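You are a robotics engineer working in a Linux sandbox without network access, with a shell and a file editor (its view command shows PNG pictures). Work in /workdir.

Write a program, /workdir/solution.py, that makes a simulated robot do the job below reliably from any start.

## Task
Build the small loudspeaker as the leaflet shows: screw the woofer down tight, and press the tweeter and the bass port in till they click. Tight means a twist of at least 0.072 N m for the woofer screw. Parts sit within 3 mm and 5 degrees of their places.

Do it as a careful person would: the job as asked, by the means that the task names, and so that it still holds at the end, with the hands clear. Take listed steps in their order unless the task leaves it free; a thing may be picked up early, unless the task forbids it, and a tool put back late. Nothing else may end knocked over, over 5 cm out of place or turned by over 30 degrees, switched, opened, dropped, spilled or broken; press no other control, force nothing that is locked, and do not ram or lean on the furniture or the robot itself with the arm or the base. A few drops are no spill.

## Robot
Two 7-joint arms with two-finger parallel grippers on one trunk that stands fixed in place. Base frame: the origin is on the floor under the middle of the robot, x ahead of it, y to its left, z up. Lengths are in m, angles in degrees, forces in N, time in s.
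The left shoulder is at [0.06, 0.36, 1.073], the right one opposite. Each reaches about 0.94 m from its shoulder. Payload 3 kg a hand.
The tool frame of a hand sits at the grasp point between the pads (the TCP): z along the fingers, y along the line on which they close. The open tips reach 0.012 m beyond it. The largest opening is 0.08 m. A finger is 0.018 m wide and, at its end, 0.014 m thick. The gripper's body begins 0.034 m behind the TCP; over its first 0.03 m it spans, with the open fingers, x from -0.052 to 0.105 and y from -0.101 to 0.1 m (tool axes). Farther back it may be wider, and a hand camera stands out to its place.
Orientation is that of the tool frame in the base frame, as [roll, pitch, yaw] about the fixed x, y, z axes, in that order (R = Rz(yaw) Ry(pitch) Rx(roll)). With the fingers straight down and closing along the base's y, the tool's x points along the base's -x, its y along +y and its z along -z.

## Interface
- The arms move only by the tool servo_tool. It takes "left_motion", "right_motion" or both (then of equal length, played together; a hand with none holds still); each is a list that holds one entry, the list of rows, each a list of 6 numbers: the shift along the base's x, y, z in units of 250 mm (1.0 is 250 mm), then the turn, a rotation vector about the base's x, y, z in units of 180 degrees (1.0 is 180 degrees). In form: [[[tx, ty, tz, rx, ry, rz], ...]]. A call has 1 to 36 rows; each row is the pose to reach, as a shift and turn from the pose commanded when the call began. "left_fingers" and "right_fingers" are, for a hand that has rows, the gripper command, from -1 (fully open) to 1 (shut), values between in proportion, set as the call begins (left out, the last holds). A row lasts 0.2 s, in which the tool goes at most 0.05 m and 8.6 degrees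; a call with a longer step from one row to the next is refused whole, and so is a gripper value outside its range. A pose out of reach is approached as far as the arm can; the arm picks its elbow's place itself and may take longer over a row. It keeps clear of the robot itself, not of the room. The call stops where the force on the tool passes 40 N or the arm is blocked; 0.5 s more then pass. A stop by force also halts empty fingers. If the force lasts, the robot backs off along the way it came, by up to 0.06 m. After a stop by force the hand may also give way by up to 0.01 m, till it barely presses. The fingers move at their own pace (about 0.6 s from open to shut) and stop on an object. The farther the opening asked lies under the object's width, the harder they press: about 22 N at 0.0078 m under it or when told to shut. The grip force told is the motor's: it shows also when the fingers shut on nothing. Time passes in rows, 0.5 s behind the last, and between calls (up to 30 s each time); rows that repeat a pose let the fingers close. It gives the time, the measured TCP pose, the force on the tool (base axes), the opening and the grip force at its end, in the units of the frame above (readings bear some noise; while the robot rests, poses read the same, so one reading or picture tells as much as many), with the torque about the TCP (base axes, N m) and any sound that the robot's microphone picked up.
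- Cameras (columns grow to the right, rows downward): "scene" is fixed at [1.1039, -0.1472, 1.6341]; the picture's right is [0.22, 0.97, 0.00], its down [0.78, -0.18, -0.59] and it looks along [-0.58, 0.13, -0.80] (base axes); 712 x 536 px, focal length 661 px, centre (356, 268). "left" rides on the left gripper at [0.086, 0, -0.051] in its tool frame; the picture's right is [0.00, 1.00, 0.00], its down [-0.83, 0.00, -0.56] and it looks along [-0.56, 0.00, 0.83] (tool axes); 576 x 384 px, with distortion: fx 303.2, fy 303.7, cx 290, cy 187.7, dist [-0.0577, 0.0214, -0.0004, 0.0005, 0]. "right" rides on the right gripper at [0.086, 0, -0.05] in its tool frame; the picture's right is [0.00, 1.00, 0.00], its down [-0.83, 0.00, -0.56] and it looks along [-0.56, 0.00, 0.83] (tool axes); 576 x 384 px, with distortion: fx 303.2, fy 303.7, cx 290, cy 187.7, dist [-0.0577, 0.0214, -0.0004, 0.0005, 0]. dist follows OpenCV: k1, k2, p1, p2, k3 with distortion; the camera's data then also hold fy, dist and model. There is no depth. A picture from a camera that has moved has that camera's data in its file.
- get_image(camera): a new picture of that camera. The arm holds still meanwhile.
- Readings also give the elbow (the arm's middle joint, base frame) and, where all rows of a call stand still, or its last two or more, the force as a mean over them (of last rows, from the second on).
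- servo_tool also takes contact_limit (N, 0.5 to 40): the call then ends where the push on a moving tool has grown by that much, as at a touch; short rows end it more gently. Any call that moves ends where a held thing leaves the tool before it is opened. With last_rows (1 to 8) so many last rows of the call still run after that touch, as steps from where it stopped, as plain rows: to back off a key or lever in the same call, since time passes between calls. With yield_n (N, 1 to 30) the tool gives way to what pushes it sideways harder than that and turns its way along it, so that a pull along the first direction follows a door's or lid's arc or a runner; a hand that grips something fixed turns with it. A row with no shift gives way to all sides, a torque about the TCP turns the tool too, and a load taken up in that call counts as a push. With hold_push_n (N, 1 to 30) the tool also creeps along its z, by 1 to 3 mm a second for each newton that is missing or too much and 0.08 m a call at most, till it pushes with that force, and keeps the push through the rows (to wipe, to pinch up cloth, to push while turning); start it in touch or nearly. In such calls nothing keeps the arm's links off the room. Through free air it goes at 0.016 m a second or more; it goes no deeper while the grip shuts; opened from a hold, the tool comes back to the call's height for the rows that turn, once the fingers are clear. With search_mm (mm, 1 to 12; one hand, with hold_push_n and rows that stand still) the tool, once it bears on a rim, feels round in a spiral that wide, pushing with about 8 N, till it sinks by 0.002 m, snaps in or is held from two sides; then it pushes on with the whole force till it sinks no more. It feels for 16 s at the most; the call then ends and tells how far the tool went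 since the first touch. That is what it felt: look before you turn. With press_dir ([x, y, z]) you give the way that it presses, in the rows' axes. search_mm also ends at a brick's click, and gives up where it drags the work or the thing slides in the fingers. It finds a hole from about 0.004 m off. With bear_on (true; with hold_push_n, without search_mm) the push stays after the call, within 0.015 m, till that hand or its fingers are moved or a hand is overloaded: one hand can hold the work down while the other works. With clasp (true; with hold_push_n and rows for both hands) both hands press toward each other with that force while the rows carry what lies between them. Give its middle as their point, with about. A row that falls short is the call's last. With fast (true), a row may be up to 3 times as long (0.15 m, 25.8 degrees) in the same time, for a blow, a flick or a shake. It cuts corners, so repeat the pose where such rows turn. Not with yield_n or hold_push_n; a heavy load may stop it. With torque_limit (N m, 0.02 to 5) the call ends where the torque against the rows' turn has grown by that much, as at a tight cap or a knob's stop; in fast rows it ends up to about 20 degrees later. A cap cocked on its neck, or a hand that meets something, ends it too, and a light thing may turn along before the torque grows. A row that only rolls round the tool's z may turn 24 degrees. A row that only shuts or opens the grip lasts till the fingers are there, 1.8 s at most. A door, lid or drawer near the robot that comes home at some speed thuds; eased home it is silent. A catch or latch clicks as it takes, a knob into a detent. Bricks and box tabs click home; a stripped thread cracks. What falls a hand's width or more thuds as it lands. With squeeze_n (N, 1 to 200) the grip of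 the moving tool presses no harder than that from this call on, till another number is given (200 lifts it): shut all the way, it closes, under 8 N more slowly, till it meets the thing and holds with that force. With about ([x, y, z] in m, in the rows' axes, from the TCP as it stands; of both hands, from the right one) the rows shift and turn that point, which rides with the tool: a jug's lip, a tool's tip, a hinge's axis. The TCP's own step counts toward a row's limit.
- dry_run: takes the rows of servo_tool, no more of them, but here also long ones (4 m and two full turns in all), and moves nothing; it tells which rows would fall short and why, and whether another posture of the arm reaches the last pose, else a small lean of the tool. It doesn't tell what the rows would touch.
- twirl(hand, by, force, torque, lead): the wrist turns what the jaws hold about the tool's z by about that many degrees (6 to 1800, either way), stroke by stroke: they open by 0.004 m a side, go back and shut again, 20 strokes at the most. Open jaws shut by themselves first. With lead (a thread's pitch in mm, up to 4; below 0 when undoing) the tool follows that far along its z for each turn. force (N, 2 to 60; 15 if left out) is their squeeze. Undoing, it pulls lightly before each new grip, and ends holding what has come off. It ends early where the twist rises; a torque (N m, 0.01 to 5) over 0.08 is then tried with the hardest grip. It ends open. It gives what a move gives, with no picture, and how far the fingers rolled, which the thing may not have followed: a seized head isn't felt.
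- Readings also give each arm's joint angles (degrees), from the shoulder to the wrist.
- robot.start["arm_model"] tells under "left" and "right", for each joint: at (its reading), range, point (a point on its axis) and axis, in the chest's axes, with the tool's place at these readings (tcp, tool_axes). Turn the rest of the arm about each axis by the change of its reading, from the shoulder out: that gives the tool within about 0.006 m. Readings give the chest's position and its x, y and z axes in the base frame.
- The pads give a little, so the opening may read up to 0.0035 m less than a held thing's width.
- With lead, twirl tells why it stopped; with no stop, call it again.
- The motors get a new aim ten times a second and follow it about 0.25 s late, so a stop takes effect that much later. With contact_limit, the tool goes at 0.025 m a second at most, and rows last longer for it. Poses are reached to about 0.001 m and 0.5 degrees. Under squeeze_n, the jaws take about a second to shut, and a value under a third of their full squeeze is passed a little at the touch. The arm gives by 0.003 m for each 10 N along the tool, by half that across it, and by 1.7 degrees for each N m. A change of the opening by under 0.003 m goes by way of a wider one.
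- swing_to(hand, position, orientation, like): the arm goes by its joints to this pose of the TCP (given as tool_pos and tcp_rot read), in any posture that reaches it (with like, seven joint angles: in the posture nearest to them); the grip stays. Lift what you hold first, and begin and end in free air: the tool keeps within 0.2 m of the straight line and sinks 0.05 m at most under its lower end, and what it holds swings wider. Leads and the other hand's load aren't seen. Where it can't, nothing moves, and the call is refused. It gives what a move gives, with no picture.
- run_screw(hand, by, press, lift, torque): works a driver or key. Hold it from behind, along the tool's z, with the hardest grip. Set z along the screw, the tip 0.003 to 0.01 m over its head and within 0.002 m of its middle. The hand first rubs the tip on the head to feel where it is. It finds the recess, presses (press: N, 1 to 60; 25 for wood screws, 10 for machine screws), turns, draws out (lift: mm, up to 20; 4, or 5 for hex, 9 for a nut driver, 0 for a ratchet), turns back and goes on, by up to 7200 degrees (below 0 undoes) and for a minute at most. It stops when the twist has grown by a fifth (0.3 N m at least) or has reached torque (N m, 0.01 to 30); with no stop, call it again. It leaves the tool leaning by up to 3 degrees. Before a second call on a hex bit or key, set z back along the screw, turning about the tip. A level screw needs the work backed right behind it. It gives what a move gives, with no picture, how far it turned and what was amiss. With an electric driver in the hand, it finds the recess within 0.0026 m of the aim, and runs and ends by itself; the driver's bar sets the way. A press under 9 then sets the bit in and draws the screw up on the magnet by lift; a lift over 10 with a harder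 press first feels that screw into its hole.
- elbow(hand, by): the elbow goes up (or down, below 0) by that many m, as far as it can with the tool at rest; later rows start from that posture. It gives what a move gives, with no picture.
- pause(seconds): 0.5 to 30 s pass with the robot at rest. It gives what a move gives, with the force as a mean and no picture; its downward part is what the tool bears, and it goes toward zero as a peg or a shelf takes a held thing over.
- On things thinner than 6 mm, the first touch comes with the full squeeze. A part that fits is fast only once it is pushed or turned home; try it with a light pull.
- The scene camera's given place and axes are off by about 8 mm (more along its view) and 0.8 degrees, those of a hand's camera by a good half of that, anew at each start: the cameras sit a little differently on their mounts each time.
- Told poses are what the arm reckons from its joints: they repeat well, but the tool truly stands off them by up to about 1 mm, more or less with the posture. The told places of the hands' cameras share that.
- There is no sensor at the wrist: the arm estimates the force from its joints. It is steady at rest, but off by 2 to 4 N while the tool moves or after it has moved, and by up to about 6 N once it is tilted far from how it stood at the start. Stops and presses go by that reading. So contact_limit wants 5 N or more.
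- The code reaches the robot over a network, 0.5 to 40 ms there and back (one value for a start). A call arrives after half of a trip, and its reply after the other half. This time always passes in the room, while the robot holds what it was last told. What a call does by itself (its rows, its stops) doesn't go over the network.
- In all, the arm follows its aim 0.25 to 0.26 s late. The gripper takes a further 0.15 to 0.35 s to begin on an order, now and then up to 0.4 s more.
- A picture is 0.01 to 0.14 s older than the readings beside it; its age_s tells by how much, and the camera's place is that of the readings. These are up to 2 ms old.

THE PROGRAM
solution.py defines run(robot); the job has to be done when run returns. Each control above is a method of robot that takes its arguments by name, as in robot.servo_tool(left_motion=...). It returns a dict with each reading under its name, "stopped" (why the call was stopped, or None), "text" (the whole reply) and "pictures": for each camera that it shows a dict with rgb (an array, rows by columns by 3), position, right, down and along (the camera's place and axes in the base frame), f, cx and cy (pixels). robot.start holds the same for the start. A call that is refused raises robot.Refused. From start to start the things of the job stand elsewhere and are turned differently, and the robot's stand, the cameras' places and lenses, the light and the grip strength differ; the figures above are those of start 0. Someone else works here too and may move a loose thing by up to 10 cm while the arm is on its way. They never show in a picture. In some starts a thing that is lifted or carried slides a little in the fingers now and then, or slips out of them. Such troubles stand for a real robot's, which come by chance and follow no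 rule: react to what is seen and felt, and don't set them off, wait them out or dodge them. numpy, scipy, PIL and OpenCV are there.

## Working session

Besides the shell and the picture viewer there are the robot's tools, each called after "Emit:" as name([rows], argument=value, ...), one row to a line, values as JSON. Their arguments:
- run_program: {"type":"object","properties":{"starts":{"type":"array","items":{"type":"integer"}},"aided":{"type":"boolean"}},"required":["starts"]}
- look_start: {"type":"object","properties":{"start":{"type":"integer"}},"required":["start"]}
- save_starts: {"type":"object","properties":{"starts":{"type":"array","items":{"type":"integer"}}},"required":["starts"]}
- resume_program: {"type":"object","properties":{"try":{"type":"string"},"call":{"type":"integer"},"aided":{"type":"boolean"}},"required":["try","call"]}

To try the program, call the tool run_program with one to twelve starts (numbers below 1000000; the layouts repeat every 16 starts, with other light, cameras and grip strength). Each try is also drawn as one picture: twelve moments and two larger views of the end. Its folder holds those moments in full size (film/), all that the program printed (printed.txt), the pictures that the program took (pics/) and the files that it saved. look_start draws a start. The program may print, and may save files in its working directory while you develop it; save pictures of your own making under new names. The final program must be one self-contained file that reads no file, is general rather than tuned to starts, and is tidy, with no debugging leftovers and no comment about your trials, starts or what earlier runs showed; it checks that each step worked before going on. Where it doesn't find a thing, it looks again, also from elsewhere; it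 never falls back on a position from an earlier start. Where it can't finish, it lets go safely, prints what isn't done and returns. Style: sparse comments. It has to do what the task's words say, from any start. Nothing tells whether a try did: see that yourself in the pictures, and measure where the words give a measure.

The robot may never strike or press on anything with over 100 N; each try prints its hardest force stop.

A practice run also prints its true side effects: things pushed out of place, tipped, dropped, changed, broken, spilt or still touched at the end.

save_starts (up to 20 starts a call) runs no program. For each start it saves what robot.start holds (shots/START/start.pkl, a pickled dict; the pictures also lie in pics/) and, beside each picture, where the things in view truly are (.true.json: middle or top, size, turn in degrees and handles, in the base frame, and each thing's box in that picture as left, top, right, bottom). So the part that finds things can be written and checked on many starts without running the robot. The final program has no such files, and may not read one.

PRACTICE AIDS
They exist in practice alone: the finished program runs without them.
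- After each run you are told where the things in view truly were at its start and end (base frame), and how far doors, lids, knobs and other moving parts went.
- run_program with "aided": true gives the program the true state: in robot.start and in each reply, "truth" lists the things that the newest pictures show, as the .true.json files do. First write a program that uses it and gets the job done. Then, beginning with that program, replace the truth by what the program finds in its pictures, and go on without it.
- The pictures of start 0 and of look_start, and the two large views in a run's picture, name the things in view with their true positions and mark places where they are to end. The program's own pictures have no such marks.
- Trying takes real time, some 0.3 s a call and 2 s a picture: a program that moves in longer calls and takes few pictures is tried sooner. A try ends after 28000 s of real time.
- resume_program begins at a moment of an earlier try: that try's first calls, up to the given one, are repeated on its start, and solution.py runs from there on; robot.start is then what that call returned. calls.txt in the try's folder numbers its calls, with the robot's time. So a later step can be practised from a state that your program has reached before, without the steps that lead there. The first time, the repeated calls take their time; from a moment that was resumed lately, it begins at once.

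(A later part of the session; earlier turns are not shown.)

```bash
cd /workdir; cat src/a_geometry.py src/b_planning.py
```

```text
"""Builds the small loudspeaker: woofer, its four screws, tweeter and bass port."""
import itertools
from contextlib import suppress
from dataclasses import dataclass, field, replace

import cv2
import numpy as np
from scipy.spatial.transform import Rotation

MM = 0.001
UP = np.array([0.0, 0.0, 1.0])
DOWN = np.diag([-1.0, 1.0, -1.0])
TABLE = 0.73


class Trouble(Exception):
    """A step that did not work."""


class NoWay(Trouble):
    """A move for which there is no room or reach."""


# ---------------------------------------------------------------- shapes

def turn(yaw=0.0, pitch=0.0, roll=0.0):
    return Rotation.from_euler('ZYX', [yaw, pitch, roll], degrees=True).as_matrix()


def axes(pose):
    """Tool axes of poses given as x, y, z, yaw, pitch, roll; all angles nil is straight down."""
    return Rotation.from_euler('ZYX', np.asarray(pose)[..., 3:], degrees=True).as_matrix() @ DOWN


def turn_between(a, b):
    """The rotation vector, in degrees, that takes the axes a to the axes b."""
    return Rotation.from_matrix(b @ a.T).as_rotvec(degrees=True)


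def shifted(pose, by):
    return pose + np.concatenate([by, np.zeros(np.shape(by))], -1)


def grid(*ranges):
    return np.array(list(itertools.product(*ranges)), float)


def length(v):
    return np.linalg.norm(v, axis=-1)


@dataclass
class Solid:
    """An upright box or cylinder in a thing's frame."""
    middle: np.ndarray
    half: np.ndarray
    round: bool

    def distance(self, points):
        x, y, z = np.abs(points - self.middle).T
        q = [np.hypot(x, y) - self.half[0]] if self.round else [x - self.half[0], y - self.half[1]]
        q = np.array(q + [z - self.half[2]])
        return np.sqrt((np.maximum(q, 0) ** 2).sum(0)) + np.minimum(q.max(0), 0)

    def rim(self):
        a, b = (np.linspace(-h, h, int(h / 0.004) + 2) for h in self.half[:2])
        if self.round:
            angles = np.linspace(0, 2 * np.pi, 3 * len(a) + 2, endpoint=False)
            ring = self.half[0] * np.c_[np.cos(angles), np.sin(angles)]
        else:
            ring = np.vstack([grid(a, b[[0, -1]]), grid(a[[0, -1]], b)])
        return self.middle + np.c_[ring, np.zeros(len(ring))]

    def surface(self):
        heights = np.linspace(-1, 1, int(self.half[2] / 0.004) + 2) * self.half[2]
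        return np.vstack([self.rim() + UP * z for z in heights])


def box(x, y, low, high, at=(0, 0)):
    return Solid(np.array([*at, (low + high) / 2]) * MM, np.array([x, y, high - low]) * MM / 2, False)


def cylinder(across, low, high):
    return replace(box(across, across, low, high), round=True)


CORNERS = grid(*[(-1, 1)] * 3)
SOLIDS = {
    'cabinet': [box(110, 200, 0, 100)],
    'woofer': [cylinder(44, 0, 16), cylinder(50, 16, 34), box(74, 74, 34, 37), cylinder(58, 37, 46)],
    'tweeter': [cylinder(29.6, 0, 15), cylinder(42, 15, 25.5)],
    'port': [cylinder(25.2, 0, 60), cylinder(36, 60, 65)],
    'screw': [cylinder(4.8, 0, 16), cylinder(8.5, 16, 20)],
    'driver': [cylinder(6, 0, 90), cylinder(28, 90, 115), box(8, 62, 98, 107), box(42, 42, 115, 220)],
    'stand': [box(105, 70, 0, 70)],
    'block': [box(144, 36, 0, 24)],
    'hand driver': [cylinder(33, 0, 103), cylinder(8, 103, 204)],
    'rack': [box(118, 210, 0, 28), box(118, 206, 28, 140)],
    'leaflet': [box(428, 314, -200, 3, (0, 157))],
    'finger': [box(22, 17, -10, 13, (0, 7.5)), box(24, 28, -45, -6, (0, 18))],
    'hand': [box(26, 110, -45, 13), box(60, 206, -155, -34), box(160, 36, -98, -45, (27, 0)), cylinder(110, -330, -150)],
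    'table': [box(1400, 2000, -60, 0)],
    'wall': [box(4000, 1000, -1000, 1000, (0, 500))],
}


@dataclass(eq=False)
class Thing:
    kind: str
    p: np.ndarray
    R: np.ndarray = field(default_factory=turn)

    def world(self, points):
        return np.asarray(points) @ self.R.T + self.p

    def distance(self, points):
        local = (points - self.p) @ self.R
        return np.min([solid.distance(local) for solid in SOLIDS[self.kind]], 0)

    def surface(self):
        return self.world(np.vstack([solid.surface() for solid in SOLIDS[self.kind]]))

    def outline(self):
        """Points round its footprint, a little above the table, as balls."""
        points = self.world(np.vstack([solid.rim() for solid in SOLIDS[self.kind]]))
        return as_balls(points * [1, 1, 0] + UP * (TABLE + 0.012))

    def bounds(self):
        corners = self.world(np.vstack([s.middle + CORNERS * s.half for s in SOLIDS[self.kind]]))
        return corners.min(0), corners.max(0)

    def within(self, p, R):
        """The same thing, told in the frame p, R."""
        return Thing(self.kind, (self.p - p) @ R, R.T @ self.R)

    def carried(self, p, R):
        return Thing(self.kind, R @ self.p + p, R @ self.R)

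    @property
    def yaw(self):
        return np.degrees(np.arctan2(self.R[1, 0], self.R[0, 0]))

    @property
    def tilt(self):
        return np.degrees(np.arccos(np.clip(self.R[2, 2], -1, 1)))

    @property
    def upright(self):
        return self.tilt < 15


def clearance(balls, things, far=0.02):
    """Least gap between sets of balls (..., n, 4) and the things."""
    flat = balls.reshape(-1, 4)
    x, y, z, r = np.ascontiguousarray(flat.T)
    reach = r + far
    gap = np.full(len(flat), far)
    for thing in things:
        low, high = thing.bounds()
        near = np.flatnonzero((z - reach < high[2]) & (x + reach > low[0]) & (x - reach < high[0])
                              & (y + reach > low[1]) & (y - reach < high[1]))
        if len(near):
            gap[near] = np.minimum(gap[near], thing.distance(flat[near, :3]) - r[near])
    return gap.reshape(balls.shape[:-1]).min(-1)


def as_balls(points, radius=0.0):
    return np.concatenate([points, np.broadcast_to(radius, points.shape[:-1])[..., None]], -1)


def posed(balls, poses):
    """Balls of the tool frame at each of the poses."""
    poses = np.atleast_2d(poses)
    return as_balls(balls[:, :3] @ axes(poses).transpose(0, 2, 1) + poses[:, None, :3], balls[:, 3])


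def hand_balls(opening):
    w = opening / 2 / MM
    rods = [((6, w + 3, 9), (6, w + 3, -3), 3), ((6, w + 11, 9), (6, w + 11, -3), 3),
            ((5, w + 12, -8), (5, w + 20, -24), 6), ((5, w + 20, -24), (5, w + 20, -32), 6),
            ((12, 4, -43), (12, 94, -43), 8), ((12, 92, -50), (15, 92, -106), 11)]
    rods = [(np.multiply(a, s), np.multiply(b, s), r) for a, b, r in rods
            for s in itertools.product((-1, 1), (-1, 1), (1,))]
    rods += [((0, -78, -62), (0, 78, -62), 25), ((0, -76, -92), (0, 76, -92), 28),
             ((0, 0, -140), (0, 0, -220), 52), ((0, -70, -132), (0, 70, -132), 25),
             ((30, 0, -84), (80, 0, -70), 12)]
    for y in (-9, 9):
        rods += [((-44, y, -54), (-44, y, -80), 8), ((-44, y, -54), (-26, y, -54), 8),
                 ((80, y, -64), (94, y, -54), 7), ((94, y, -54), (105, y, -70), 7)]
    balls = []
    for a, b, r in rods:
        count = int(length(np.subtract(a, b)) / max(r * 0.8, 4)) + 2
        balls.append(as_balls(np.linspace(a, b, count), r))
    return np.vstack(balls) * MM


# ---------------------------------------------------------------- kinematics

# Balls round the forearm: how far to the side of the wrist and back from it, and their radius (mm).
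FOREARM = ((-10, 0, 58), (50, 0, 55), (85, 0, 50), (90, 70, 45), (70, 140, 45), (20, 210, 65), (0, 280, 65))


class Chain:
    def __init__(self, model, chest):
        self.rest = np.radians(model['at'])
        self.limits = np.radians(model['range']) + np.radians([4, -4])
        self.points = np.array(model['point']) + chest
        self.axes = np.array(model['axis']) / length(model['axis'])[:, None]
        self.tcp = np.array(model['tcp']) + chest
        self.R = np.array(model['tool_axes']).T

    def forward(self, q):
        R, t = np.tile(np.eye(3), (len(q), 1, 1)), np.zeros((len(q), 3))
        points, hinges = [], []
        for j, (point, axis) in enumerate(zip(self.points, self.axes)):
            points.append(R @ point + t)
            hinges.append(R @ axis)
            R = R @ Rotation.from_rotvec(np.outer(q[:, j] - self.rest[j], axis)).as_matrix()
            t = points[-1] - R @ point
        return R @ self.tcp + t, R @ self.R, np.stack(points, 1), np.stack(hinges, 1)

    def solve(self, poses, q, pose):
        """Joints that the arm takes on its way from q at pose to each of the poses, and which it reaches.

        It must not stretch out, nor straighten its wrist on the way, which would then flip."""
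        q, bent = np.broadcast_to(q, (len(poses), 7)), True
        for share in np.minimum(np.arange(1, 25) / 14, 1):
            aim = pose + (poses - pose) * share
            p, R, points, hinges = self.forward(q)
            error = np.c_[aim[:, :3] - p, 0.3 * Rotation.from_matrix(axes(aim) @ R.transpose(0, 2, 1)).as_rotvec()]
            J = np.concatenate([np.cross(hinges, p[:, None] - points), 0.3 * hinges], 2)
            step = (J @ np.linalg.solve(J.transpose(0, 2, 1) @ J + 3e-4 * np.eye(6), error[..., None]))[..., 0]
            step *= np.minimum(1, 0.5 / np.abs(step).max(1).clip(1e-9))[:, None]
            q = np.clip(q + step, *self.limits.T)
            bent &= q[:, 5] > np.radians(9)
        return q, bent & (q[:, 3] > np.radians(38)) & (length(error) < 0.7 * MM)

    def balls(self, q):
        tcp, R, points, hinges = self.forward(q)
        wrist, side = points[:, 5], -np.sign(self.points[0, 1]) * hinges[:, 5]
        back = hinges[:, 4] * np.sign((hinges[:, 4] * (points[:, 3] - wrist)).sum(1))[:, None]
        bridge = (wrist + tcp - R[:, :, 2] * 0.207) / 2
        centres = [wrist + (a * side + b * back) * MM for a, b, _ in FOREARM]
        centres += [bridge + R[:, :, 2] * 0.006, bridge - R[:, :, 2] * 0.015, points[:, 3], points[:, 2]]
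        return as_balls(np.stack(centres, 1), np.array([r for *_, r in FOREARM] + [54, 54, 85, 85]) * MM)


# ---------------------------------------------------------------- planning

@dataclass
class Grip:
    """Where the fingers take a kind of thing (mm) and how far the hand may lean (degrees)."""
    point: tuple
    width: float
    opening: float
    depths: tuple
    pitch: float
    across: tuple = ()
    along: tuple = (0,)
    skew: float = 0


GRIPS = {
    'woofer': Grip((0, 0, 42), 58, 76, (8.5,), 0),
    'tweeter': Grip((0, 0, 20), 42, 58, (6,), 30),
    'port': Grip((0, 0, 62), 36, 50, (3,), 30),
    'screw': Grip((0, 0, 18), 8.5, 19, (5.5, 8), 50, (), (0, -3.5, 3.5)),
    'driver': Grip((0, 0, 194), 42, 64, (0,), 0, (0, 90)),
    'cabinet': Grip((0, 89.7, 94), 20.5, 30, (3,), 20, (0,)),
}
SIDE_GRIPS = {
    'woofer': Grip((0, 0, 35.5), 74, 80, (2, 5), 50, (0,)),
    'tweeter': Grip((0, 0, 20), 42, 58, (4, 7), 50, (0,), (0, -3, 3)),
    'port': Grip((0, 0, 62), 36, 50, (3, 6), 50, (0,), (0, -3, 3)),
    'screw': Grip((0, 0, 18), 8.5, 19, (10, 11, 12), 15, (0,), (0, -3, 3)),
    'driver': Grip((0, 0, 175), 42, 64, (0,), 45, (0,)),
}
TAIL_GRIPS = {
    'woofer': Grip((0, 0, 4), 44, 62, (3, 6), 50),
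    'tweeter': Grip((0, 0, 5), 29.6, 46, (6,), 50),
    'port': Grip((0, 0, 8), 25.2, 42, (3,), 50),
    'screw': Grip((0, 0, 4), 4.8, 16, (6,), 50),
}
# For only shifting a fallen part, at whatever angle; its width is then not known.
LOOSE_GRIPS = {
    'woofer': Grip((0, 0, 30), 0, 80, (4, 12), 50, (), (0, -10, 10)),
    'tweeter': Grip((0, 0, 16), 0, 64, (2, 6), 50),
    'port': Grip((0, 0, 31), 0, 80, (2, 8), 50, (), (0, -14, 14)),
    'screw': Grip((0, 0, 12), 0, 32, (9, 10.5), 40, (), (0, -3, 3, -6, 6)),
}
# A last resort, since a screw that is gripped askew shifts in the fingers.
SKEW_GRIP = replace(GRIPS['screw'], skew=24)
SAFE = 4 * MM
HOVER = np.array([0, 0, 0.03])
EYE = np.array([0.086, 0.0, -0.05])


def grip_for(thing):
    grips = GRIPS if thing.upright else SIDE_GRIPS if thing.tilt < 130 else TAIL_GRIPS
    if thing.kind not in grips:
        raise NoWay('the %s has fallen over' % thing.kind)
    return grips[thing.kind]


def effort(poses):
    return (poses[:, 4] / 40) ** 2 + (poses[:, 5] / 16) ** 2


def heading(thing):
    return thing.yaw if thing.upright else np.degrees(np.arctan2(thing.R[1, 2], thing.R[0, 2]))


def grasps(thing, grip):
    """Poses from which the fingers can close on a thing, and what speaks against each."""
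    pitches = [p for p in range(-40, 51, 5) if abs(p) <= grip.pitch]
    rolls = [r for r in range(-24, 25, 8) if abs(r) <= grip.skew]
    yaws = [a + b for a in grip.across for b in (0, 180)] or range(0, 360, 10)
    along, depth, yaw, pitch, roll = grid(grip.along, grip.depths, yaws, pitches, rolls).T
    poses = np.c_[np.tile(thing.world(np.array(grip.point) * MM), (len(yaw), 1)), yaw + heading(thing), pitch, roll]
    R = axes(poses)
    poses = shifted(poses, -(R[:, :, 0] * along[:, None] + R[:, :, 2] * depth[:, None]) * MM)
    costs = effort(poses) + 0.2 * (depth - grip.depths[0]) + np.abs(along) / max(*grip.along, 1)
    if thing.upright:
        panel_hidden = thing.kind == 'driver' and np.abs(np.sin(np.radians(yaw)))
        # A head that lies level with the groove across the pads may stick in it.
        grooved = (thing.kind == 'screw') & (np.abs(pitch) < 12) & (depth < 7)
        return poses, costs + 1.5 * panel_hidden + 8 * grooved + np.maximum(0, -pitch) / 25
    gap = clearance(posed(hand_balls((grip.width or grip.opening) * MM), poses), [thing])
    if not grip.width:
        head_off = np.abs(((thing.world(UP * 0.018) - poses[:, :3]) * R[:, :, 0]).sum(1)) * (thing.kind == 'screw')
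        fits = (gap > 2.5 * MM) & (head_off < 6.5 * MM)
        costs += 2 * np.abs(np.sin(np.radians(2 * yaw))) + np.abs(np.sin(np.radians(yaw)))
    else:
        lean = np.degrees(np.arccos(np.clip(-R[:, :, 2] @ thing.R[:, 2], -1, 1)))
        # A screw can be turned in the fingers later, most easily if it points away from the camera.
        most = 180 if thing.tilt > 130 else np.where(yaw > 90, 83, 67) if thing.kind == 'screw' else 62
        fits = (gap > -MM) & (lean < most)
        costs += np.abs(pitch) / 6 if thing.kind == 'screw' else lean / 6 + 3 * (yaw < 90)
    return poses[fits], costs[fits]


def choose(arms, poses, costs, balls, things, grounds, watch=None, hover=HOVER, count=1):
    """The best of the poses that an arm reaches without touching anything: (arm, pose) pairs.

    The hand may come closer to the grounds. The camera must see the point to watch from where it hovers."""
    order = np.argsort(costs, kind='stable')
    found = []
    screens = [thing for thing in things + grounds
               if watch is not None and (thing.kind not in TAIL_GRIPS or thing.distance(watch[None]) > 3 * MM)]
    for start in range(0, len(order), 400):
        chunk = order[start:start + 400]
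        if len(found) >= count and costs[chunk[0]] > found[count - 1][0]:
            break
        for sparse in (7, 1):
            placed = posed(balls[::sparse], poses[chunk])
            gap = np.minimum(clearance(placed, things, 0.012), clearance(placed, grounds) + 2.5 * MM)
            chunk, gap = chunk[gap >= SAFE], gap[gap >= SAFE]
            if not len(chunk):
                break
        if len(chunk) and watch is not None:
            eyes = posed(as_balls(EYE[None]), shifted(poses[chunk], hover))[:, 0, :3]
            seen = clearance(as_balls(np.linspace(watch, eyes, 24, axis=1)), screens) > 3 * MM
            chunk, gap = chunk[seen], gap[seen]
        for arm in arms if len(chunk) else ():
            own = arm.unwound(poses[chunk])
            strain = arm.strain(own, things + grounds)
            total = costs[chunk] + (0.012 - gap) / (3 * MM) + strain + np.abs(own[:, 3] - arm.pose[3]) / 600
            found += [(t, arm, pose) for t, pose in zip(total, own) if np.isfinite(t)]
        found.sort(key=lambda entry: entry[0])
    return [entry[1:] for entry in found[:count]]


def between(a, b, step=0.01, degrees=4.0):
    count = int(max(length(b[:3] - a[:3]) / step, length(b[3:] - a[3:]) / degrees)) + 1
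    return np.linspace(a, b, count + 1)[1:]


def route(arm, goal, balls, things):
    """Corners of the lowest free way to a pose: straight up, across, straight down."""
    start = arm.pose
    middle = (start + goal) / 2
    toward = arm.chain.points[0] - middle[:3]
    detours = [[], [shifted(middle, toward * [0.2, 0.2, 0]) * [1, 1, 1, 1, 0, 0]],
               [shifted(start, toward * [0.25, 0.25, 0])], [shifted(goal, toward * [0.25, 0.25, 0])]]
    for detour in detours:
        for height in np.arange(min(start[2], goal[2], 1.25), 1.26, 0.015):
            corners = [np.r_[c[:2], max(c[2], height), c[3:]] for c in (start, *detour, goal)]
            way = np.vstack([between(a, b) for a, b in zip(corners, corners[1:])])
            if clearance(posed(balls, way), things).min() < 0.012:
                continue
            if np.isfinite(arm.strain(np.vstack([corners, way[::3]]), things)).all():
                return corners + [goal]
    raise NoWay('no free way for the %s arm' % arm.side)


def placings(held, pose, spot, yaws):
    """Tool poses that stand a held thing upright on a spot, turned to each of the yaws."""
    thing = held.carried(pose[:3], axes(pose))
    lean = np.cross(thing.R[:, 2], UP)
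    level = Rotation.from_rotvec(lean / max(length(lean), 1e-9) * np.radians(thing.tilt)).as_matrix()
    upright = replace(thing, R=level @ thing.R)
    R = np.array([turn(yaw - upright.yaw) @ level @ axes(pose) for yaw in yaws])
    return np.c_[spot - R @ held.p, Rotation.from_matrix(R @ DOWN).as_euler('ZYX', degrees=True)]


def lowered(held, poses, spot, hand=np.zeros((0, 4))):
    """The same tool poses, shifted till a held thing is over a spot and it or the hand rests on its level."""
    poses = poses * [0, 0, 0, 1, 1, 1]
    points = posed(as_balls(held.surface()), poses)
    balls = np.hstack([points, posed(hand, poses)])
    middles = (points.min(1) + points.max(1))[:, :2] / 2
    return shifted(poses, spot - np.c_[middles, (balls[..., 2] - balls[..., 3]).min(1)])


def pressings(spot, yaws, pitches):
    """Tool poses with the lower edge of the fingertips just above a spot."""
    poses = grid((0,), (0,), (0,), yaws, pitches, (0,))
    tips = np.c_[-7 * np.sign(poses[:, 4]), np.full((len(poses), 2), (0, 12))] * MM
    return shifted(poses, spot + UP * 3 * MM - np.einsum('nij,nj->ni', axes(poses), tips))


def viewing(target, distance, yaw, pitch):
    """Tool poses that aim the hand's camera at a point from a distance."""
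    distance, yaw, pitch = np.broadcast_arrays(*np.atleast_1d(distance, yaw, pitch))
    poses = np.c_[np.broadcast_to(target, (len(yaw), 3)), yaw, pitch, 0 * yaw]
    offsets = EYE + np.outer(distance, [-0.56, 0, 0.83])
    return shifted(poses, -np.einsum('nij,nj->ni', axes(poses), offsets))
```

```bash
cd /workdir; cat src/d1_looks.py src/d2_fitting.py
```

```text
# ---------------------------------------------------------------- what things look like

# Brightness and warmth (red less blue); metal may show as anything.
PAINTS = {'grey': (0.55, 0.05), 'black': (0.1, 0.0), 'hole': (0.1, 0.0), 'beige': (1.0, 0.15), 'yellow': (0.55, 0.75),
          'wood': (0.66, 0.44), 'walnut': (0.32, 0.25), 'red': (0.3, 0.5), 'metal': (0.6, 0.0), 'finger': (0.0, 0.0)}
COLOURS = np.array(list(PAINTS.values()))
GREY, METAL, FINGER = (list(PAINTS).index(name) for name in ('grey', 'metal', 'finger'))


def lathe(paint, *profile, at=(0, 0)):
    """The bands of a turned shape, from (radius, height) pairs in mm."""
    return [(paint, (*at, r0, z0, r1, z1 + 0.01 * (z0 == z1))) for (r0, z0), (r1, z1) in zip(profile, profile[1:])]


def bores(wall, floor, across, low, high, places):
    """Holes through a brick; one without a floor is open below."""
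    return [face for at in places for face in lathe(wall, (across / 2, high), (across / 2, low), at=at)
            + (lathe(floor, (across / 2, low), (0, low), at=at) if floor else [])]


def brick(paint, *size, at=(0, 0)):
    return [(paint, box(*size, at))]


class Look:
    """A thing's painted faces and the edges that they may show."""

    def __init__(self, spacing, *groups):
        faces = sorted(sum(groups, []), key=lambda face: isinstance(face[1], Solid))
        self.paints = np.array([list(PAINTS).index(paint) for paint, _ in faces])
        self.bands = np.array([shape for _, shape in faces if not isinstance(shape, Solid)]).reshape(-1, 6) * MM
        bricks = [shape for _, shape in faces if isinstance(shape, Solid)]
        self.middles = np.array([shape.middle for shape in bricks]).reshape(-1, 3)
        self.halves = np.array([shape.half for shape in bricks]).reshape(-1, 3)
        self.holes = self.bands[(self.bands[:, 2] == self.bands[:, 4]) & (self.bands[:, 3] > self.bands[:, 5]), :3]
        self.spacing = spacing * MM
        edges = []
        for x, y, r, z in np.unique(np.vstack([self.bands[:, :4], self.bands[:, [0, 1, 4, 5]]]), axis=0):
            if r:
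                angles = np.linspace(0, 2 * np.pi, max(12, int(2 * np.pi * r / self.spacing)), endpoint=False)
                c, s = np.cos(angles), np.sin(angles)
                edges.append(np.c_[x + r * c, y + r * s, z + 0 * c, -s, c, 0 * c])
        for middle, half in zip(self.middles, self.halves):
            edges += [self.line(middle + a * half, middle + b * half)
                      for a, b in itertools.combinations(CORNERS, 2) if a @ b == 1]
        edges = np.vstack(edges)
        self.edges = edges[np.sort(np.unique(edges[:, :3].round(4), axis=0, return_index=True)[1])]
        low, high = self.edges[:, :3].min(0), self.edges[:, :3].max(0)
        self.centre, self.radius = (low + high) / 2, length(high - low) / 2

    def line(self, a, b):
        count = int(length(b - a) / self.spacing) + 1
        points = a + np.outer(np.arange(count) + 0.5, b - a) / count
        return np.c_[points, np.tile((b - a) / length(b - a), (count, 1))]

    def contours(self, eye):
        """Points and directions of the edges, with the limbs of the round faces as seen from eye."""
        edges = [self.edges]
        for x, y, r0, z0, r1, z1 in self.bands[np.abs(self.bands[:, 5] - self.bands[:, 3]) > 1.5 * MM]:
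            share = (r0 + (r1 - r0) * (eye[2] - z0) / (z1 - z0)) / np.hypot(eye[0] - x, eye[1] - y)
            for side in (-1, 1) if abs(share) < 1 else ():
                angle = np.arctan2(eye[1] - y, eye[0] - x) + side * np.arccos(share)
                edges.append(self.line(*(np.array([x + r * np.cos(angle), y + r * np.sin(angle), z])
                                         for r, z in ((r0, z0), (r1, z1)))))
        return np.hsplit(np.vstack(edges), 2)

    def cast(self, eye, rays):
        """How far along each ray the first face lies, and which one it is."""
        x, y, r0, z0, r1, z1 = self.bands.T
        dx, dy, dz = rays.T[..., None]
        slope = (r1 - r0) / (z1 - z0)
        r = r0 + slope * (eye[2] - z0)
        a = dx ** 2 + dy ** 2 - (slope * dz) ** 2
        b = (eye[0] - x) * dx + (eye[1] - y) * dy - r * slope * dz
        with np.errstate(all='ignore'):
            root = np.sqrt(b * b - a * ((eye[0] - x) ** 2 + (eye[1] - y) ** 2 - r * r))
            both = np.array([root - b, -root - b]) / a
            z = eye[2] + both * dz
            bands = np.where((both > 0) & ((z - z0) * (z - z1) <= 0), both, np.inf).min(0)
            middle, half = (self.middles - eye) / rays[:, None], np.abs(self.halves / rays[:, None])
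            enter, leave = (middle - half).max(2), (middle + half).min(2)
        solid = (enter < leave) & (enter > 0)
        for x, y, r in self.holes:
            solid &= np.hypot(eye[0] + enter * dx - x, eye[1] + enter * dy - y) > r
        depths = np.c_[bands, np.where(solid, enter, np.inf)]
        return depths.min(1), depths.argmin(1)


SQUARE = grid((-1, 1), (-1, 1))
LOOKS = {
    'cabinet': Look(3, brick('walnut', 110, 200, 0, 88), brick('grey', 110, 200, 88, 99.99),
                    brick('beige', 110, 200, 99.99, 100), bores('grey', 'hole', 52.2, 88, 100, [(0, 0)]),
                    bores('grey', 'hole', 30.3, 88, 100, [(0, 67.5)]), bores('grey', 'hole', 26.3, 88, 100, [(0, -67.5)]),
                    bores('hole', 'hole', 5, 88, 100, SQUARE * 31)),
    'woofer': Look(2.5, lathe('grey', (0, 0), (22, 0), (22, 16)), lathe('black', (22, 16), (25, 34)),
                   brick('black', 74, 74, 34, 37), bores('black', None, 6, 34, 37, SQUARE * 31),
                   lathe('black', (29, 37), (29, 45), (26.5, 46.5), (22.5, 44)), lathe('yellow', (22.5, 44), (8, 37.8)),
                   lathe('black', (8, 37.8), (6.5, 40.2), (3.5, 42), (0, 42.7))),
    'tweeter': Look(2, lathe('grey', (0, 0), (14.8, 0), (14.8, 15.2)),
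                    lathe('black', (14.8, 15.2), (21, 15.2), (21, 25), (19.7, 25.7), (10, 19.4)),
                    lathe('grey', (10, 19.4), (7.8, 22.5), (4, 24.5), (0, 25.3))),
    'port': Look(2, lathe('black', (0, 0), (12.6, 0), (12.6, 60.2), (17.9, 60.2), (17.9, 65), (0, 65))),
    'screw': Look(0.8, lathe('metal', (0, 0), (2.4, 0), (2.4, 16), (4.25, 16), (4.25, 19.1), (3.6, 20), (2.6, 20), (0, 18))),
    'driver': Look(2.5, lathe('metal', (0, 0), (2.9, 5), (2.9, 92.5)), lathe('black', (2.9, 92.5), (14, 92.5), (14, 115.5)),
                   brick('yellow', 41.6, 31, 115.5, 217.5), brick('yellow', 31, 41.6, 115.5, 217.5),
                   *[lathe('yellow', (0, 116), (5.3, 116), (5.3, 217), (0, 217), at=at) for at in SQUARE * 15.5],
                   brick('black', 41.62, 26.4, 125.4, 190.3), brick('red', 7.5, 18, 99.3, 107.3, at=(0, -22))),
    'stand': Look(3, brick('wood', 105, 70, 0, 70), bores('hole', 'hole', 10, 60, 70, [(0, 0)])),
    'block': Look(3, brick('wood', 144, 36, 0, 24), bores('hole', 'hole', 4.7, 14, 24, grid((-54, -18, 18, 54), (0,)))),
    'hand driver': Look(3, lathe('yellow', (0, 0), (9, 1), (14, 8), (16, 18)),
                        lathe('black', (16, 18), (16, 45), (11, 78)), lathe('yellow', (11, 78), (12, 98), (3, 103)),
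                        lathe('metal', (2.5, 103), (2.5, 195), (0, 204))),
    'rack': Look(4, brick('wood', 116, 208, 0, 27)),
    'leaflet': Look(6, brick('beige', 426, 308, 0, 2, at=(0, 158))),
    'finger': Look(9, brick('finger', 20, 16, -10, 13, at=(0, 7.5)), brick('finger', 23, 26, -45, -6, at=(0, 18))),
}


def centre(thing):
    return thing.world(LOOKS[thing.kind].centre)


# ---------------------------------------------------------------- fitting models to pictures

REACH = np.arange(-12, 13)
SURE, FAIR, LIKELY, FAINT = 0.45, 0.35, 0.28, 0.23


class View:
    """A picture of a hand's camera; mount is the shared estimate of how that camera sits off its told place."""

    def __init__(self, picture, mount, fingers):
        self.mount, self.fingers = mount, fingers
        self.told = np.array(picture['position'], float)
        self.told_axes = Rotation.from_matrix(np.array([picture[key] for key in ('right', 'down', 'along')]).T)
        self.focal = np.array([picture['f'], picture.get('fy', picture['f'])])
        self.middle = np.array([picture['cx'], picture['cy']])
        self.lens = picture.get('dist', np.zeros(5))
        rgb = cv2.GaussianBlur(picture['rgb'].astype(np.float32), (0, 0), 0.7)
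        grey, warmth = rgb.mean(2), rgb[..., 0] - rgb[..., 2]
        self.size = np.array(grey.shape[::-1])
        self.level = cv2.GaussianBlur(grey, (0, 0), 4) + 10
        self.slopes = np.dstack([cv2.Scharr(channel, -1, *way) / 32 for way in ((1, 0), (0, 1)) for channel in (grey, warmth)])
        speck = cv2.cornerMinEigenVal(np.log(grey + 10), 5)
        self.tones = np.dstack([np.log(grey + 10), warmth / (grey + 20), np.sqrt(speck.clip(0))])
        self.settle()

    def settle(self):
        self.eye = self.told + self.told_axes.apply(self.mount[:3])
        self.axes = (self.told_axes * Rotation.from_rotvec(self.mount[3:])).as_matrix()

    def pixels(self, points):
        x, y, z = np.moveaxis((points - self.eye) @ self.axes, -1, 0)
        x, y = x / z.clip(MM), y / z.clip(MM)
        r = np.minimum(x * x + y * y, 4)
        k1, k2, p1, p2, k3 = self.lens
        scale = 1 + r * (k1 + r * (k2 + r * k3)) + 2 * p1 * y + 2 * p2 * x
        return np.stack([x * scale + p2 * r, y * scale + p1 * r], -1) * self.focal + self.middle

    def shows(self, pixels, margin=3):
        return ((pixels > margin) & (pixels < self.size - 1 - margin)).all(-1)

    def mask(self, things, level=TABLE):
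        """Nil where the fingers show, or parts of the things that rise above a level; one elsewhere."""
        mask = np.ones_like(self.level)
        for thing in things + self.fingers:
            for solid in SOLIDS[thing.kind]:
                points = thing.world(solid.surface())
                points = points[((points - self.eye) @ self.axes)[:, 2] > 0.25 * length(points - self.eye)]
                if len(points) and points[:, 2].max() > level + 4 * MM:
                    cv2.fillConvexPoly(mask, cv2.convexHull(np.int32(self.pixels(points).round())), 0)
        return cv2.erode(mask, np.ones((7, 7)))

    def cast(self, things, rays):
        """Depth, paint and a number for the face that each ray meets first."""
        depths, paints, faces = np.full(len(rays), np.inf), np.full(len(rays), GREY), np.full(len(rays), -1)
        for number, thing in enumerate(things + self.fingers):
            look = LOOKS[thing.kind]
            to = centre(thing) - self.eye
            near = np.flatnonzero(to @ to - (rays @ to) ** 2 < look.radius ** 2)
            if len(near):
                depth, face = look.cast((self.eye - thing.p) @ thing.R, rays[near] @ thing.R)
                first = depth < depths[near]
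                near, face = near[first], face[first]
                depths[near], paints[near], faces[near] = depth[first], look.paints[face], face + 100 * number
        return depths, paints, faces


def sample(image, pixels):
    return cv2.remap(image, pixels.astype(np.float32), None, cv2.INTER_LINEAR)


class Edges:
    """The edges that a thing should show in a view, among other things."""

    def __init__(self, view, thing, others, every=1):
        points, ways = LOOKS[thing.kind].contours((view.eye - thing.p) @ thing.R)
        points, ways = thing.world(points[::every]), ways[::every] @ thing.R.T
        keep = view.shows(view.pixels(points))
        points, ways = points[keep], ways[keep]
        far = length(points - view.eye)
        rays = (points - view.eye) / far[:, None]
        aside = np.cross(ways, rays)
        aside /= length(aside)[:, None]
        depths, paints, faces = (part.reshape(2, -1) for part in view.cast(
            [thing, *others], np.vstack([rays - 4e-4 * aside, rays + 4e-4 * aside])))
        metal = (paints == METAL).any(0)
        contrast = (COLOURS[paints[1]] - COLOURS[paints[0]]) * [1, 1.5]
        keep = (np.where(metal, faces[0] != faces[1], length(contrast) > 0.2) & (paints != FINGER).all(0)
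                & (np.abs(depths.min(0) - far) < 4 * MM))
        self.view, self.points, self.metal = view, points[keep], metal[keep]
        self.contrast = contrast[keep] / length(contrast[keep])[:, None].clip(1e-9)
        self.at = view.pixels(self.points)
        self.rates = (view.pixels(self.points[:, None] + 1e-5 * np.eye(3)) - self.at[:, None]) / 1e-5
        across = np.einsum('nk,nkj->nj', ways[keep], self.rates)[:, ::-1] * [1, -1]
        sign = np.sign(np.einsum('nk,nkj,nj->n', aside[keep], self.rates, across))
        self.across = across * (sign / length(across))[:, None]

    def __len__(self):
        return len(self.points)

    def answers(self, pixels):
        """How clearly the picture shows each edge at some pixels (edges, pixels, 2)."""
        slopes = sample(self.view.slopes, pixels) / sample(self.view.level, self.at[:, None]).clip(10)[..., None]
        u, v = self.across.T[..., None, None].astype(np.float32)
        across, along = slopes[..., :2] * u + slopes[..., 2:] * v, slopes[..., :2] * v - slopes[..., 2:] * u
        contrast = np.where(self.metal[:, None], [1, 0], self.contrast)[:, None]
        across, along = (across * contrast).sum(2), (along * contrast).sum(2)
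        return np.where(self.metal[:, None], np.abs(across), across) - 0.7 * np.abs(along)

    def peaks(self):
        """Where (px) and how clearly the picture has edges like these nearby."""
        answers = self.answers(self.at[:, None] + REACH[:, None] * self.across[:, None])
        before, at, after = answers[:, :-2], answers[:, 1:-1], answers[:, 2:]
        peak = (at > before) & (at >= after)
        return REACH[1:-1] + peak * 0.5 * (after - before) / (2 * at - before - after).clip(1e-9), peak * clearness(at)

    def pulls(self, p, R):
        """Pixels that the edges move for a shift along and a turn about the axes of a frame, and for a swelling."""
        pull = np.einsum('nkj,nj->nk', self.rates, self.across)
        return np.c_[pull @ R, np.cross(self.points - p, pull) @ R, ((self.points - p) * pull).sum(1)]


def clearness(answers):
    square = answers.clip(0) ** 2
    return square / (square + 0.04 ** 2)


def settle(pulls, offsets, strengths, spread, start, widths):
    """The change that best lays edges on their peaks, given its expected spread round start; and each edge's match."""
    change = np.zeros(len(spread))
    scaled = pulls * spread
    for width in widths:
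        shares = strengths * np.exp(-0.5 * ((offsets - (pulls @ change)[:, None]) / width) ** 2)
        shares /= shares.sum(1, keepdims=True) + 0.1
        weights = 0.2 / max(width, 1) ** 2
        change = start + spread * np.linalg.solve(
            scaled.T @ (scaled * shares.sum(1)[:, None]) * weights + np.eye(len(spread)),
            scaled.T @ (shares * (offsets - (pulls @ start)[:, None])).sum(1) * weights)
    return change, (strengths * np.exp(-0.5 * (offsets - (pulls @ change)[:, None]) ** 2)).max(1)


def nudged(thing, change, p, R):
    spin = Rotation.from_rotvec(R @ change[3:]).as_matrix()
    return Thing(thing.kind, p + R @ change[:3] + spin @ (thing.p - p), spin @ thing.R)


def spread_of(*mm_and_degrees):
    return np.array(mm_and_degrees) * np.repeat([MM, np.pi / 180], 3)


def refine(thing, views, others, spread, frame=None, width=3):
    """The pose near a thing's that fits the views best, and the share of its edges that show there.

    Its size is left a little free, since the model's own errors would else be taken for distance."""
    look = LOOKS[thing.kind]
    p, R = frame or (centre(thing), np.eye(3))
    total = np.zeros(6)
    for widths in (np.geomspace(width, 1.2, 8), np.geomspace(1.5, 0.8, 4)):
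        edges = [each for each in (Edges(view, nudged(thing, total, p, R), others) for view in views) if len(each)]
        if not edges:
            return 0.0, thing
        offsets, strengths = np.concatenate([each.peaks() for each in edges], 1)
        change, match = settle(np.vstack([each.pulls(p + R @ total[:3], R) for each in edges]), offsets, strengths,
                               np.r_[spread, 0.4 * MM / look.radius], np.r_[-total, 0], widths)
        total += change[:6]
    return match.sum() / (len(match) + 10), nudged(thing, total, p, R)


def slide(thing, views, others, changes, frame=None, every=1):
    """The best of some small changes of a thing's pose, and the share of its edges that show there."""
    p, R = frame or (thing.p, np.eye(3))
    total, count = np.zeros(len(changes)), 10
    for view in views:
        edges = Edges(view, thing, others, every)
        if len(edges):
            moves = np.concatenate([np.tile(R.T, (len(edges), 1, 1)), np.cross(R.T, (edges.points - p)[:, None])], 1)
            total += clearness(edges.answers(edges.at[:, None] + changes @ (moves @ edges.rates))).sum(0)
            count += len(edges)
    return total.max() / count, nudged(thing, changes[total.argmax()], p, R)


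def changes_of(x=(0,), y=(0,), z=(0,), roll=(0,), pitch=(0,), yaw=(0,)):
    return spread_of(1, 1, 1, 1, 1, 1) * grid(x, y, z, roll, pitch, yaw)


def span(reach, step=1.0):
    return np.arange(-round(reach / step), round(reach / step) + 1) * step


def best(fits, margin=0.0):
    """The best of some (share, thing) pairs; the first has a lead."""
    fits = list(fits)
    return fits[np.argmax([share + margin * (i == 0) for i, (share, _) in enumerate(fits)])]


def track(thing, views, others, spread, changes, frame=None):
    """Fits a thing where it is expected, or after one of the changes if that is clearly better."""
    starts = thing, slide(thing, views, others, changes, frame, 1 + len(LOOKS[thing.kind].edges) // 300)[1]
    return best([refine(start, views, others, spread, frame) for start in starts], 0.06)


def pitched(thing, angle, frame):
    return nudged(thing, spread_of(0, 0, 0, 0, angle, 0), *frame)


def refit(thing, views, others, frame):
    """Fits a held thing anew; frame is the tool's, moved to where the pads pinch it."""
    step = np.degrees(0.6 * MM / max(length(thing.p - frame[0]), 0.02))
    spread = spread_of(1, 0.5, 2, 2, 2, 1)
    changes = changes_of(z=range(-2, 6), roll=span(4 * step, step), pitch=span(max(6 * step, 4), step))
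    fit = track(thing, views, others, spread, changes, frame)
    if fit[0] > (SURE if thing.kind == 'driver' else 0.55):
        return fit
    changes = changes_of(x=span(4.5, 1.5), z=np.arange(-3, 13, 1.5), pitch=span(5, 2 * step))
    return best([fit] + [track(pitched(thing, angle, frame), views, others, spread, changes, frame)
                         for angle in span(30, 10)], 0.1)


def refit_screw(screw, views, others, frame):
    """A screw has few edges, so every tilt is tried; it counts less the farther it is from the last."""
    shifts = dict(y=span(0.5, 0.5), z=np.arange(-3, 6, 0.4))
    starts = [screw, slide(screw, views, others, changes_of(**shifts), frame)[1]] + [
        slide(pitched(screw, angle, frame), views, others, changes_of(roll=span(12, 3), **shifts), frame)[1]
        for angle in span(90, 6)]
    fits = [refine(start, views, others, spread_of(0.4, 0.4, 0.5, 1, 1, 1), frame, 2) for start in starts]
    return max(fits, key=lambda fit: fit[0] - min(0.006 * length(turn_between(screw.R, fit[1].R)), 0.1)
               - 0.01 * length(fit[1].within(screw.p, screw.R).p) / MM)


def fit_mount(mount, cabinet, views, others, reach):
    """Fits a camera's mount to its views of the cabinet, which may be off by reach (mm)."""
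    spread = np.r_[spread_of(20, 20, 0, 0, 0, 5), spread_of(4, 4, 8, 0.5, 0.5, 0.5)]
    start = np.r_[np.zeros(6), -mount]
    shifts = changes_of(span(reach, reach / 4), span(reach, reach / 4), span(reach, reach / 2))
    rows, misses = [np.eye(12)], [np.zeros(12)]
    for view in views:
        view.settle()
        seen = slide(cabinet, [view], others, shifts, every=3)[1]
        share, seen = refine(seen, [view], others, spread_of(5, 5, 5, 0.5, 0.5, 2))
        if share > SURE:
            edges = Edges(view, seen, others)
            miss = ((edges.at - view.pixels(cabinet.world((edges.points - seen.p) @ seen.R))) * edges.across).sum(1)
            pulls = np.c_[edges.pulls(cabinet.p, np.eye(3))[:, :6], -edges.pulls(view.eye, view.axes)[:, :6]]
            rows.append(0.15 * pulls * spread)
            misses.append(0.15 * (miss - pulls @ start))
    mount += (start + spread * np.linalg.lstsq(np.vstack(rows), np.concatenate(misses), rcond=None)[0])[6:]
    for view in views:
        view.settle()
```

```bash
cd /workdir; cat src/d3_search.py
```

```text
# ---------------------------------------------------------------- searching the table

CELL = 2 * MM
FIELD = np.stack(np.meshgrid(np.arange(0.24, 1.06, CELL), np.arange(-0.3, 0.6, CELL), indexing='ij'), -1)
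TONES = np.c_[np.log(COLOURS[:, 0] + 0.05), 2 * COLOURS[:, 1] / (COLOURS[:, 0] + 0.1)]


@dataclass
class Rest:
    """A way to lie still: the height (mm) that shows best from above, the turn after which it looks the same,
    its tilt and its spin about its own axis."""
    height: float
    period: float = 360
    tilt: float = 0
    spin: float = 0


RESTS = {
    'cabinet': [Rest(100, 180)], 'leaflet': [Rest(0, 360, 60, 90)], 'stand': [Rest(70, 180)], 'rack': [Rest(27, 180)],
    'block': [Rest(24, 180), Rest(36, 180, 90, 90)], 'hand driver': [Rest(22, 360, 90)],
    'driver': [Rest(42, 360, 90, spin) for spin in (0, 180, -90)],
    'woofer': [Rest(38, 90), Rest(35, 360, 66), Rest(14, 90, 180)],
    'port': [Rest(60, 1), Rest(22, 360, 85), Rest(30, 1, 180)],
    'tweeter': [Rest(22, 1), Rest(24, 360, 68), Rest(14, 1, 180)],
    'screw': [Rest(18, 1), Rest(4, 360, 81), Rest(4, 1, 180)],
}


def level_at(height):
    return np.insert(FIELD, 2, height, axis=2)


def overhead(views, masks, height):
    """The views' mean tones on a level plane, against the table's and without what the masks hide; and where seen."""
    points = level_at(height)
    total, count = 0, 0
    for view, mask in zip(views, masks):
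        pixels = view.pixels(points)
        free = sample(mask, pixels)[..., None] * view.shows(pixels)[..., None]
        total, count = total + free * sample(view.tones, pixels), count + free
    tones = (total / count.clip(0.5))[count[..., 0] >= count.max() / 3]
    table = np.median(tones[tones[:, 1] <= np.percentile(tones[:, 1], 30)], 0)
    return np.float32((total - table * count) / (count + 0.3)), count[..., 0] > 0.5


def table_top(views, things):
    """Two opposite corners of the table, as far as it shows bare."""
    picture, seen = overhead(views, [view.mask(things) for view in views], TABLE)
    bright, warm, speck = np.moveaxis(picture, -1, 0)
    bare = seen & (np.abs(bright) < 0.3) & (np.abs(warm) < 0.04) & (speck < 0.003)
    points = FIELD[cv2.morphologyEx(np.uint8(bare), cv2.MORPH_OPEN, np.ones((7, 7))) > 0]
    if len(points) < 3000:
        raise Trouble('the table is not in sight')
    return np.percentile(points, [0.1, 99.9], axis=0)


def contrasts(tones):
    return np.tanh((tones - cv2.GaussianBlur(tones, (0, 0), 4)) * np.float32([5, 8]))


def from_above(thing, height):
    """Contrasts of a thing seen from above, round its centre, as far as they lie near a height."""
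    look = LOOKS[thing.kind]
    steps = span(look.radius + 6 * CELL, CELL)
    eye = centre(thing) + UP * 5
    depths, faces = look.cast((eye - thing.p) @ thing.R, (grid(steps, steps, (-5,)) + 1e-7) @ thing.R)
    hit = np.isfinite(depths).reshape(len(steps), -1)
    tones = (TONES[look.paints[faces]] - TONES[GREY]).reshape(*hit.shape, 2) * hit[..., None]
    sharp = np.abs(eye[2] - 5 * depths - height).reshape(hit.shape) < 0.04
    return contrasts(np.float32(tones)) * cv2.dilate(np.uint8(sharp), np.ones((11, 11)))[..., None]


def summits(score, count):
    tops = np.argwhere((score >= cv2.dilate(score, np.ones((13, 13)))) & (score > 0))
    return [tuple(top) for top in tops[np.argsort(-score[tuple(tops.T)])[:count]]]


def resting(kind, rest, level, spot=(0, 0)):
    """A thing at rest on a level, with its centre over a spot."""
    model = Thing(kind, np.zeros(3), turn(0, rest.tilt) @ turn(rest.spin))
    height = level - model.world(LOOKS[kind].edges[:, :3])[:, 2].min() * (kind != 'leaflet')
    return replace(model, p=np.r_[spot - centre(model)[:2], height])


def seeds(kind, rest, views, masks, level, region, count):
    """Poses in a region of the field where it looks most like a thing at rest on a level."""
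    model = resting(kind, rest, level)
    template = from_above(model, level + rest.height * MM)
    picture = overhead(views, masks, level + rest.height * MM)[0]
    size, yaws = len(template), np.zeros(picture.shape[:2])
    if kind == 'screw':
        scores = cv2.GaussianBlur(picture[..., 2], (0, 0), 1) - 1.5 * cv2.GaussianBlur(picture[..., 2], (0, 0), 9)
    else:
        picture, scores = contrasts(picture[..., :2]), np.zeros(yaws.shape, np.float32)
        for yaw in np.arange(0, rest.period, min(15, 900 / size)):
            turned = cv2.warpAffine(template, cv2.getRotationMatrix2D((size // 2,) * 2, yaw, 1), (size, size))
            score = sum(cv2.filter2D(picture[..., i], -1, turned[..., i], borderType=cv2.BORDER_CONSTANT) for i in (0, 1))
            yaws[score > scores], scores = yaw, np.maximum(score, scores)
    for top in summits(scores * region, count):
        yield model.carried(np.r_[FIELD[top], 0], turn(yaws[top]))


def spun(thing, angle):
    return nudged(thing, spread_of(0, 0, 0, 0, 0, angle), centre(thing), np.eye(3))


def near(thing, views, others, reach, angles=(0,)):
    """The best fit within reach (mm) of a thing that rests, turned by one of the angles: (share, thing)."""
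    steps = span(reach, max(1, reach / 10))
    every = 1 + len(LOOKS[thing.kind].edges) // 150
    thing = best(slide(spun(thing, angle), views, others, changes_of(steps, steps), every=every) for angle in angles)[1]
    fit = refine(thing, views, others, spread_of(3, 3, 0, 0, 0, 5))
    # A fallen thing may lean on another; a screw on the table would then rather be fitted to its shadow.
    if thing.kind in GRIPS and not thing.upright and (thing.kind != 'screw' or thing.p[2] > TABLE + 0.08):
        fit = best([fit, refine(fit[1], views, others, spread_of(3, 3, 3, 8, 8, 8), width=5)], 0.06)
    return fit


def weighed(fit, views, known):
    """A fit counts less where little of the thing shows, and not at all inside another thing."""
    share, thing = fit
    seen = sum(len(Edges(view, thing, known)) for view in views)
    apart = clearance(as_balls(thing.surface()), known) > -(3.5 if thing.kind in GRIPS else 10) * MM
    return share * apart * seen / (seen + 50), thing


def stands(thing):
    return thing.upright and thing.p[2] < TABLE + 0.01


def ranked(fits):
    """The fits that do not overlap better ones, best first."""
    fits = sorted(fits, key=lambda fit: -fit[0] - 0.06 * stands(fit[1]))
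    centres = [centre(thing)[:2] for _, thing in fits]
    return [(share, thing) for i, (share, thing) in enumerate(fits)
            if all(length(centres[i] - other) > LOOKS[thing.kind].radius for other in centres[:i])]


def search(kind, views, known, level, region, count=1, fits=()):
    """Adds fits of a kind of thing, resting in any way on a level, till so many are good."""
    masks = [view.mask(known, level) for view in views]
    for rest in RESTS[kind]:
        fits = ranked(fits)
        if sum(share > SURE - 0.1 * (kind == 'screw' and stands(thing)) for share, thing in fits) >= count:
            break
        angles = (-3, 0, 3) if rest.period > 1 else (0,)
        if rest.tilt and rest.period > 1 and LOOKS[kind].radius < 0.06:
            angles = range(0, 360, 15)
        reach = 40 if kind == 'leaflet' else 10 if rest.tilt else 6
        fits += [weighed(near(seed, views, known, reach, angles), views, known)
                 for seed in seeds(kind, rest, views, masks, level, region, 2 + 3 * count)]
    return ranked(fits)


def glints(view, known, level):
    """Positive where a close view shows the fine contrasts of bare metal, negative where it is plain."""
    bright = view.tones[..., 0]
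    power = cv2.GaussianBlur((bright - cv2.GaussianBlur(bright, (0, 0), 2.5)) ** 2, (0, 0), 1)
    mask = view.mask(known, level)
    for thing in known:
        for pixel in Edges(view, thing, [other for other in known if other is not thing]).at:
            cv2.circle(mask, tuple(np.int32(pixel)), 7, 0, -1)
    return (power / (power + 0.04 ** 2) - 0.35) * mask


def covered(screw, views, images, shifts):
    """How much of the views' glints a screw covers (square cm) after each of some shifts."""
    total, middle = np.zeros(len(shifts)), centre(screw)
    for view, image in zip(views, images):
        canvas = np.zeros(image.shape, np.uint8)
        for solid in SOLIDS['screw']:
            cv2.fillConvexPoly(canvas, cv2.convexHull(np.int32(view.pixels(screw.world(solid.surface())).round())), 1)
        pixels = np.argwhere(canvas)[:, ::-1] + (view.pixels(middle + shifts) - view.pixels(middle))[:, None]
        if pixels.size:
            total += sample(image, pixels).sum(1) * (100 * length(middle - view.eye) / view.focal[0]) ** 2
    return total


def search_screw(views, known, level, spot):
    """The best fit of a screw that rests near a spot of a level, judged by its edges and by the glints that it covers."""
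    images = [glints(view, known, level) for view in views]
    standing, lying, on_head = (resting('screw', rest, level, spot) for rest in RESTS['screw'])
    groups = [[spun(lying, angle) for angle in range(first, first + 90, 10)] for first in range(0, 360, 90)]
    shifts, fits = grid(span(18, 1.5), span(18, 1.5), (0,)) * MM, []
    for group in [[standing], [on_head], *groups]:
        scores = np.array([covered(screw, views, images, shifts) for screw in group])
        pose, shift = np.unravel_index(scores.argmax(), scores.shape)
        start = replace(group[pose], p=group[pose].p + shifts[shift])
        share, screw = weighed(near(start, views, known, 2, (-8, 0, 8) if len(group) > 1 else (0,)), views, known)
        fits.append((share and share + 0.15 * covered(screw, views, images, np.zeros((1, 3)))[0] - 0.07, screw))
    return best(fits)
```

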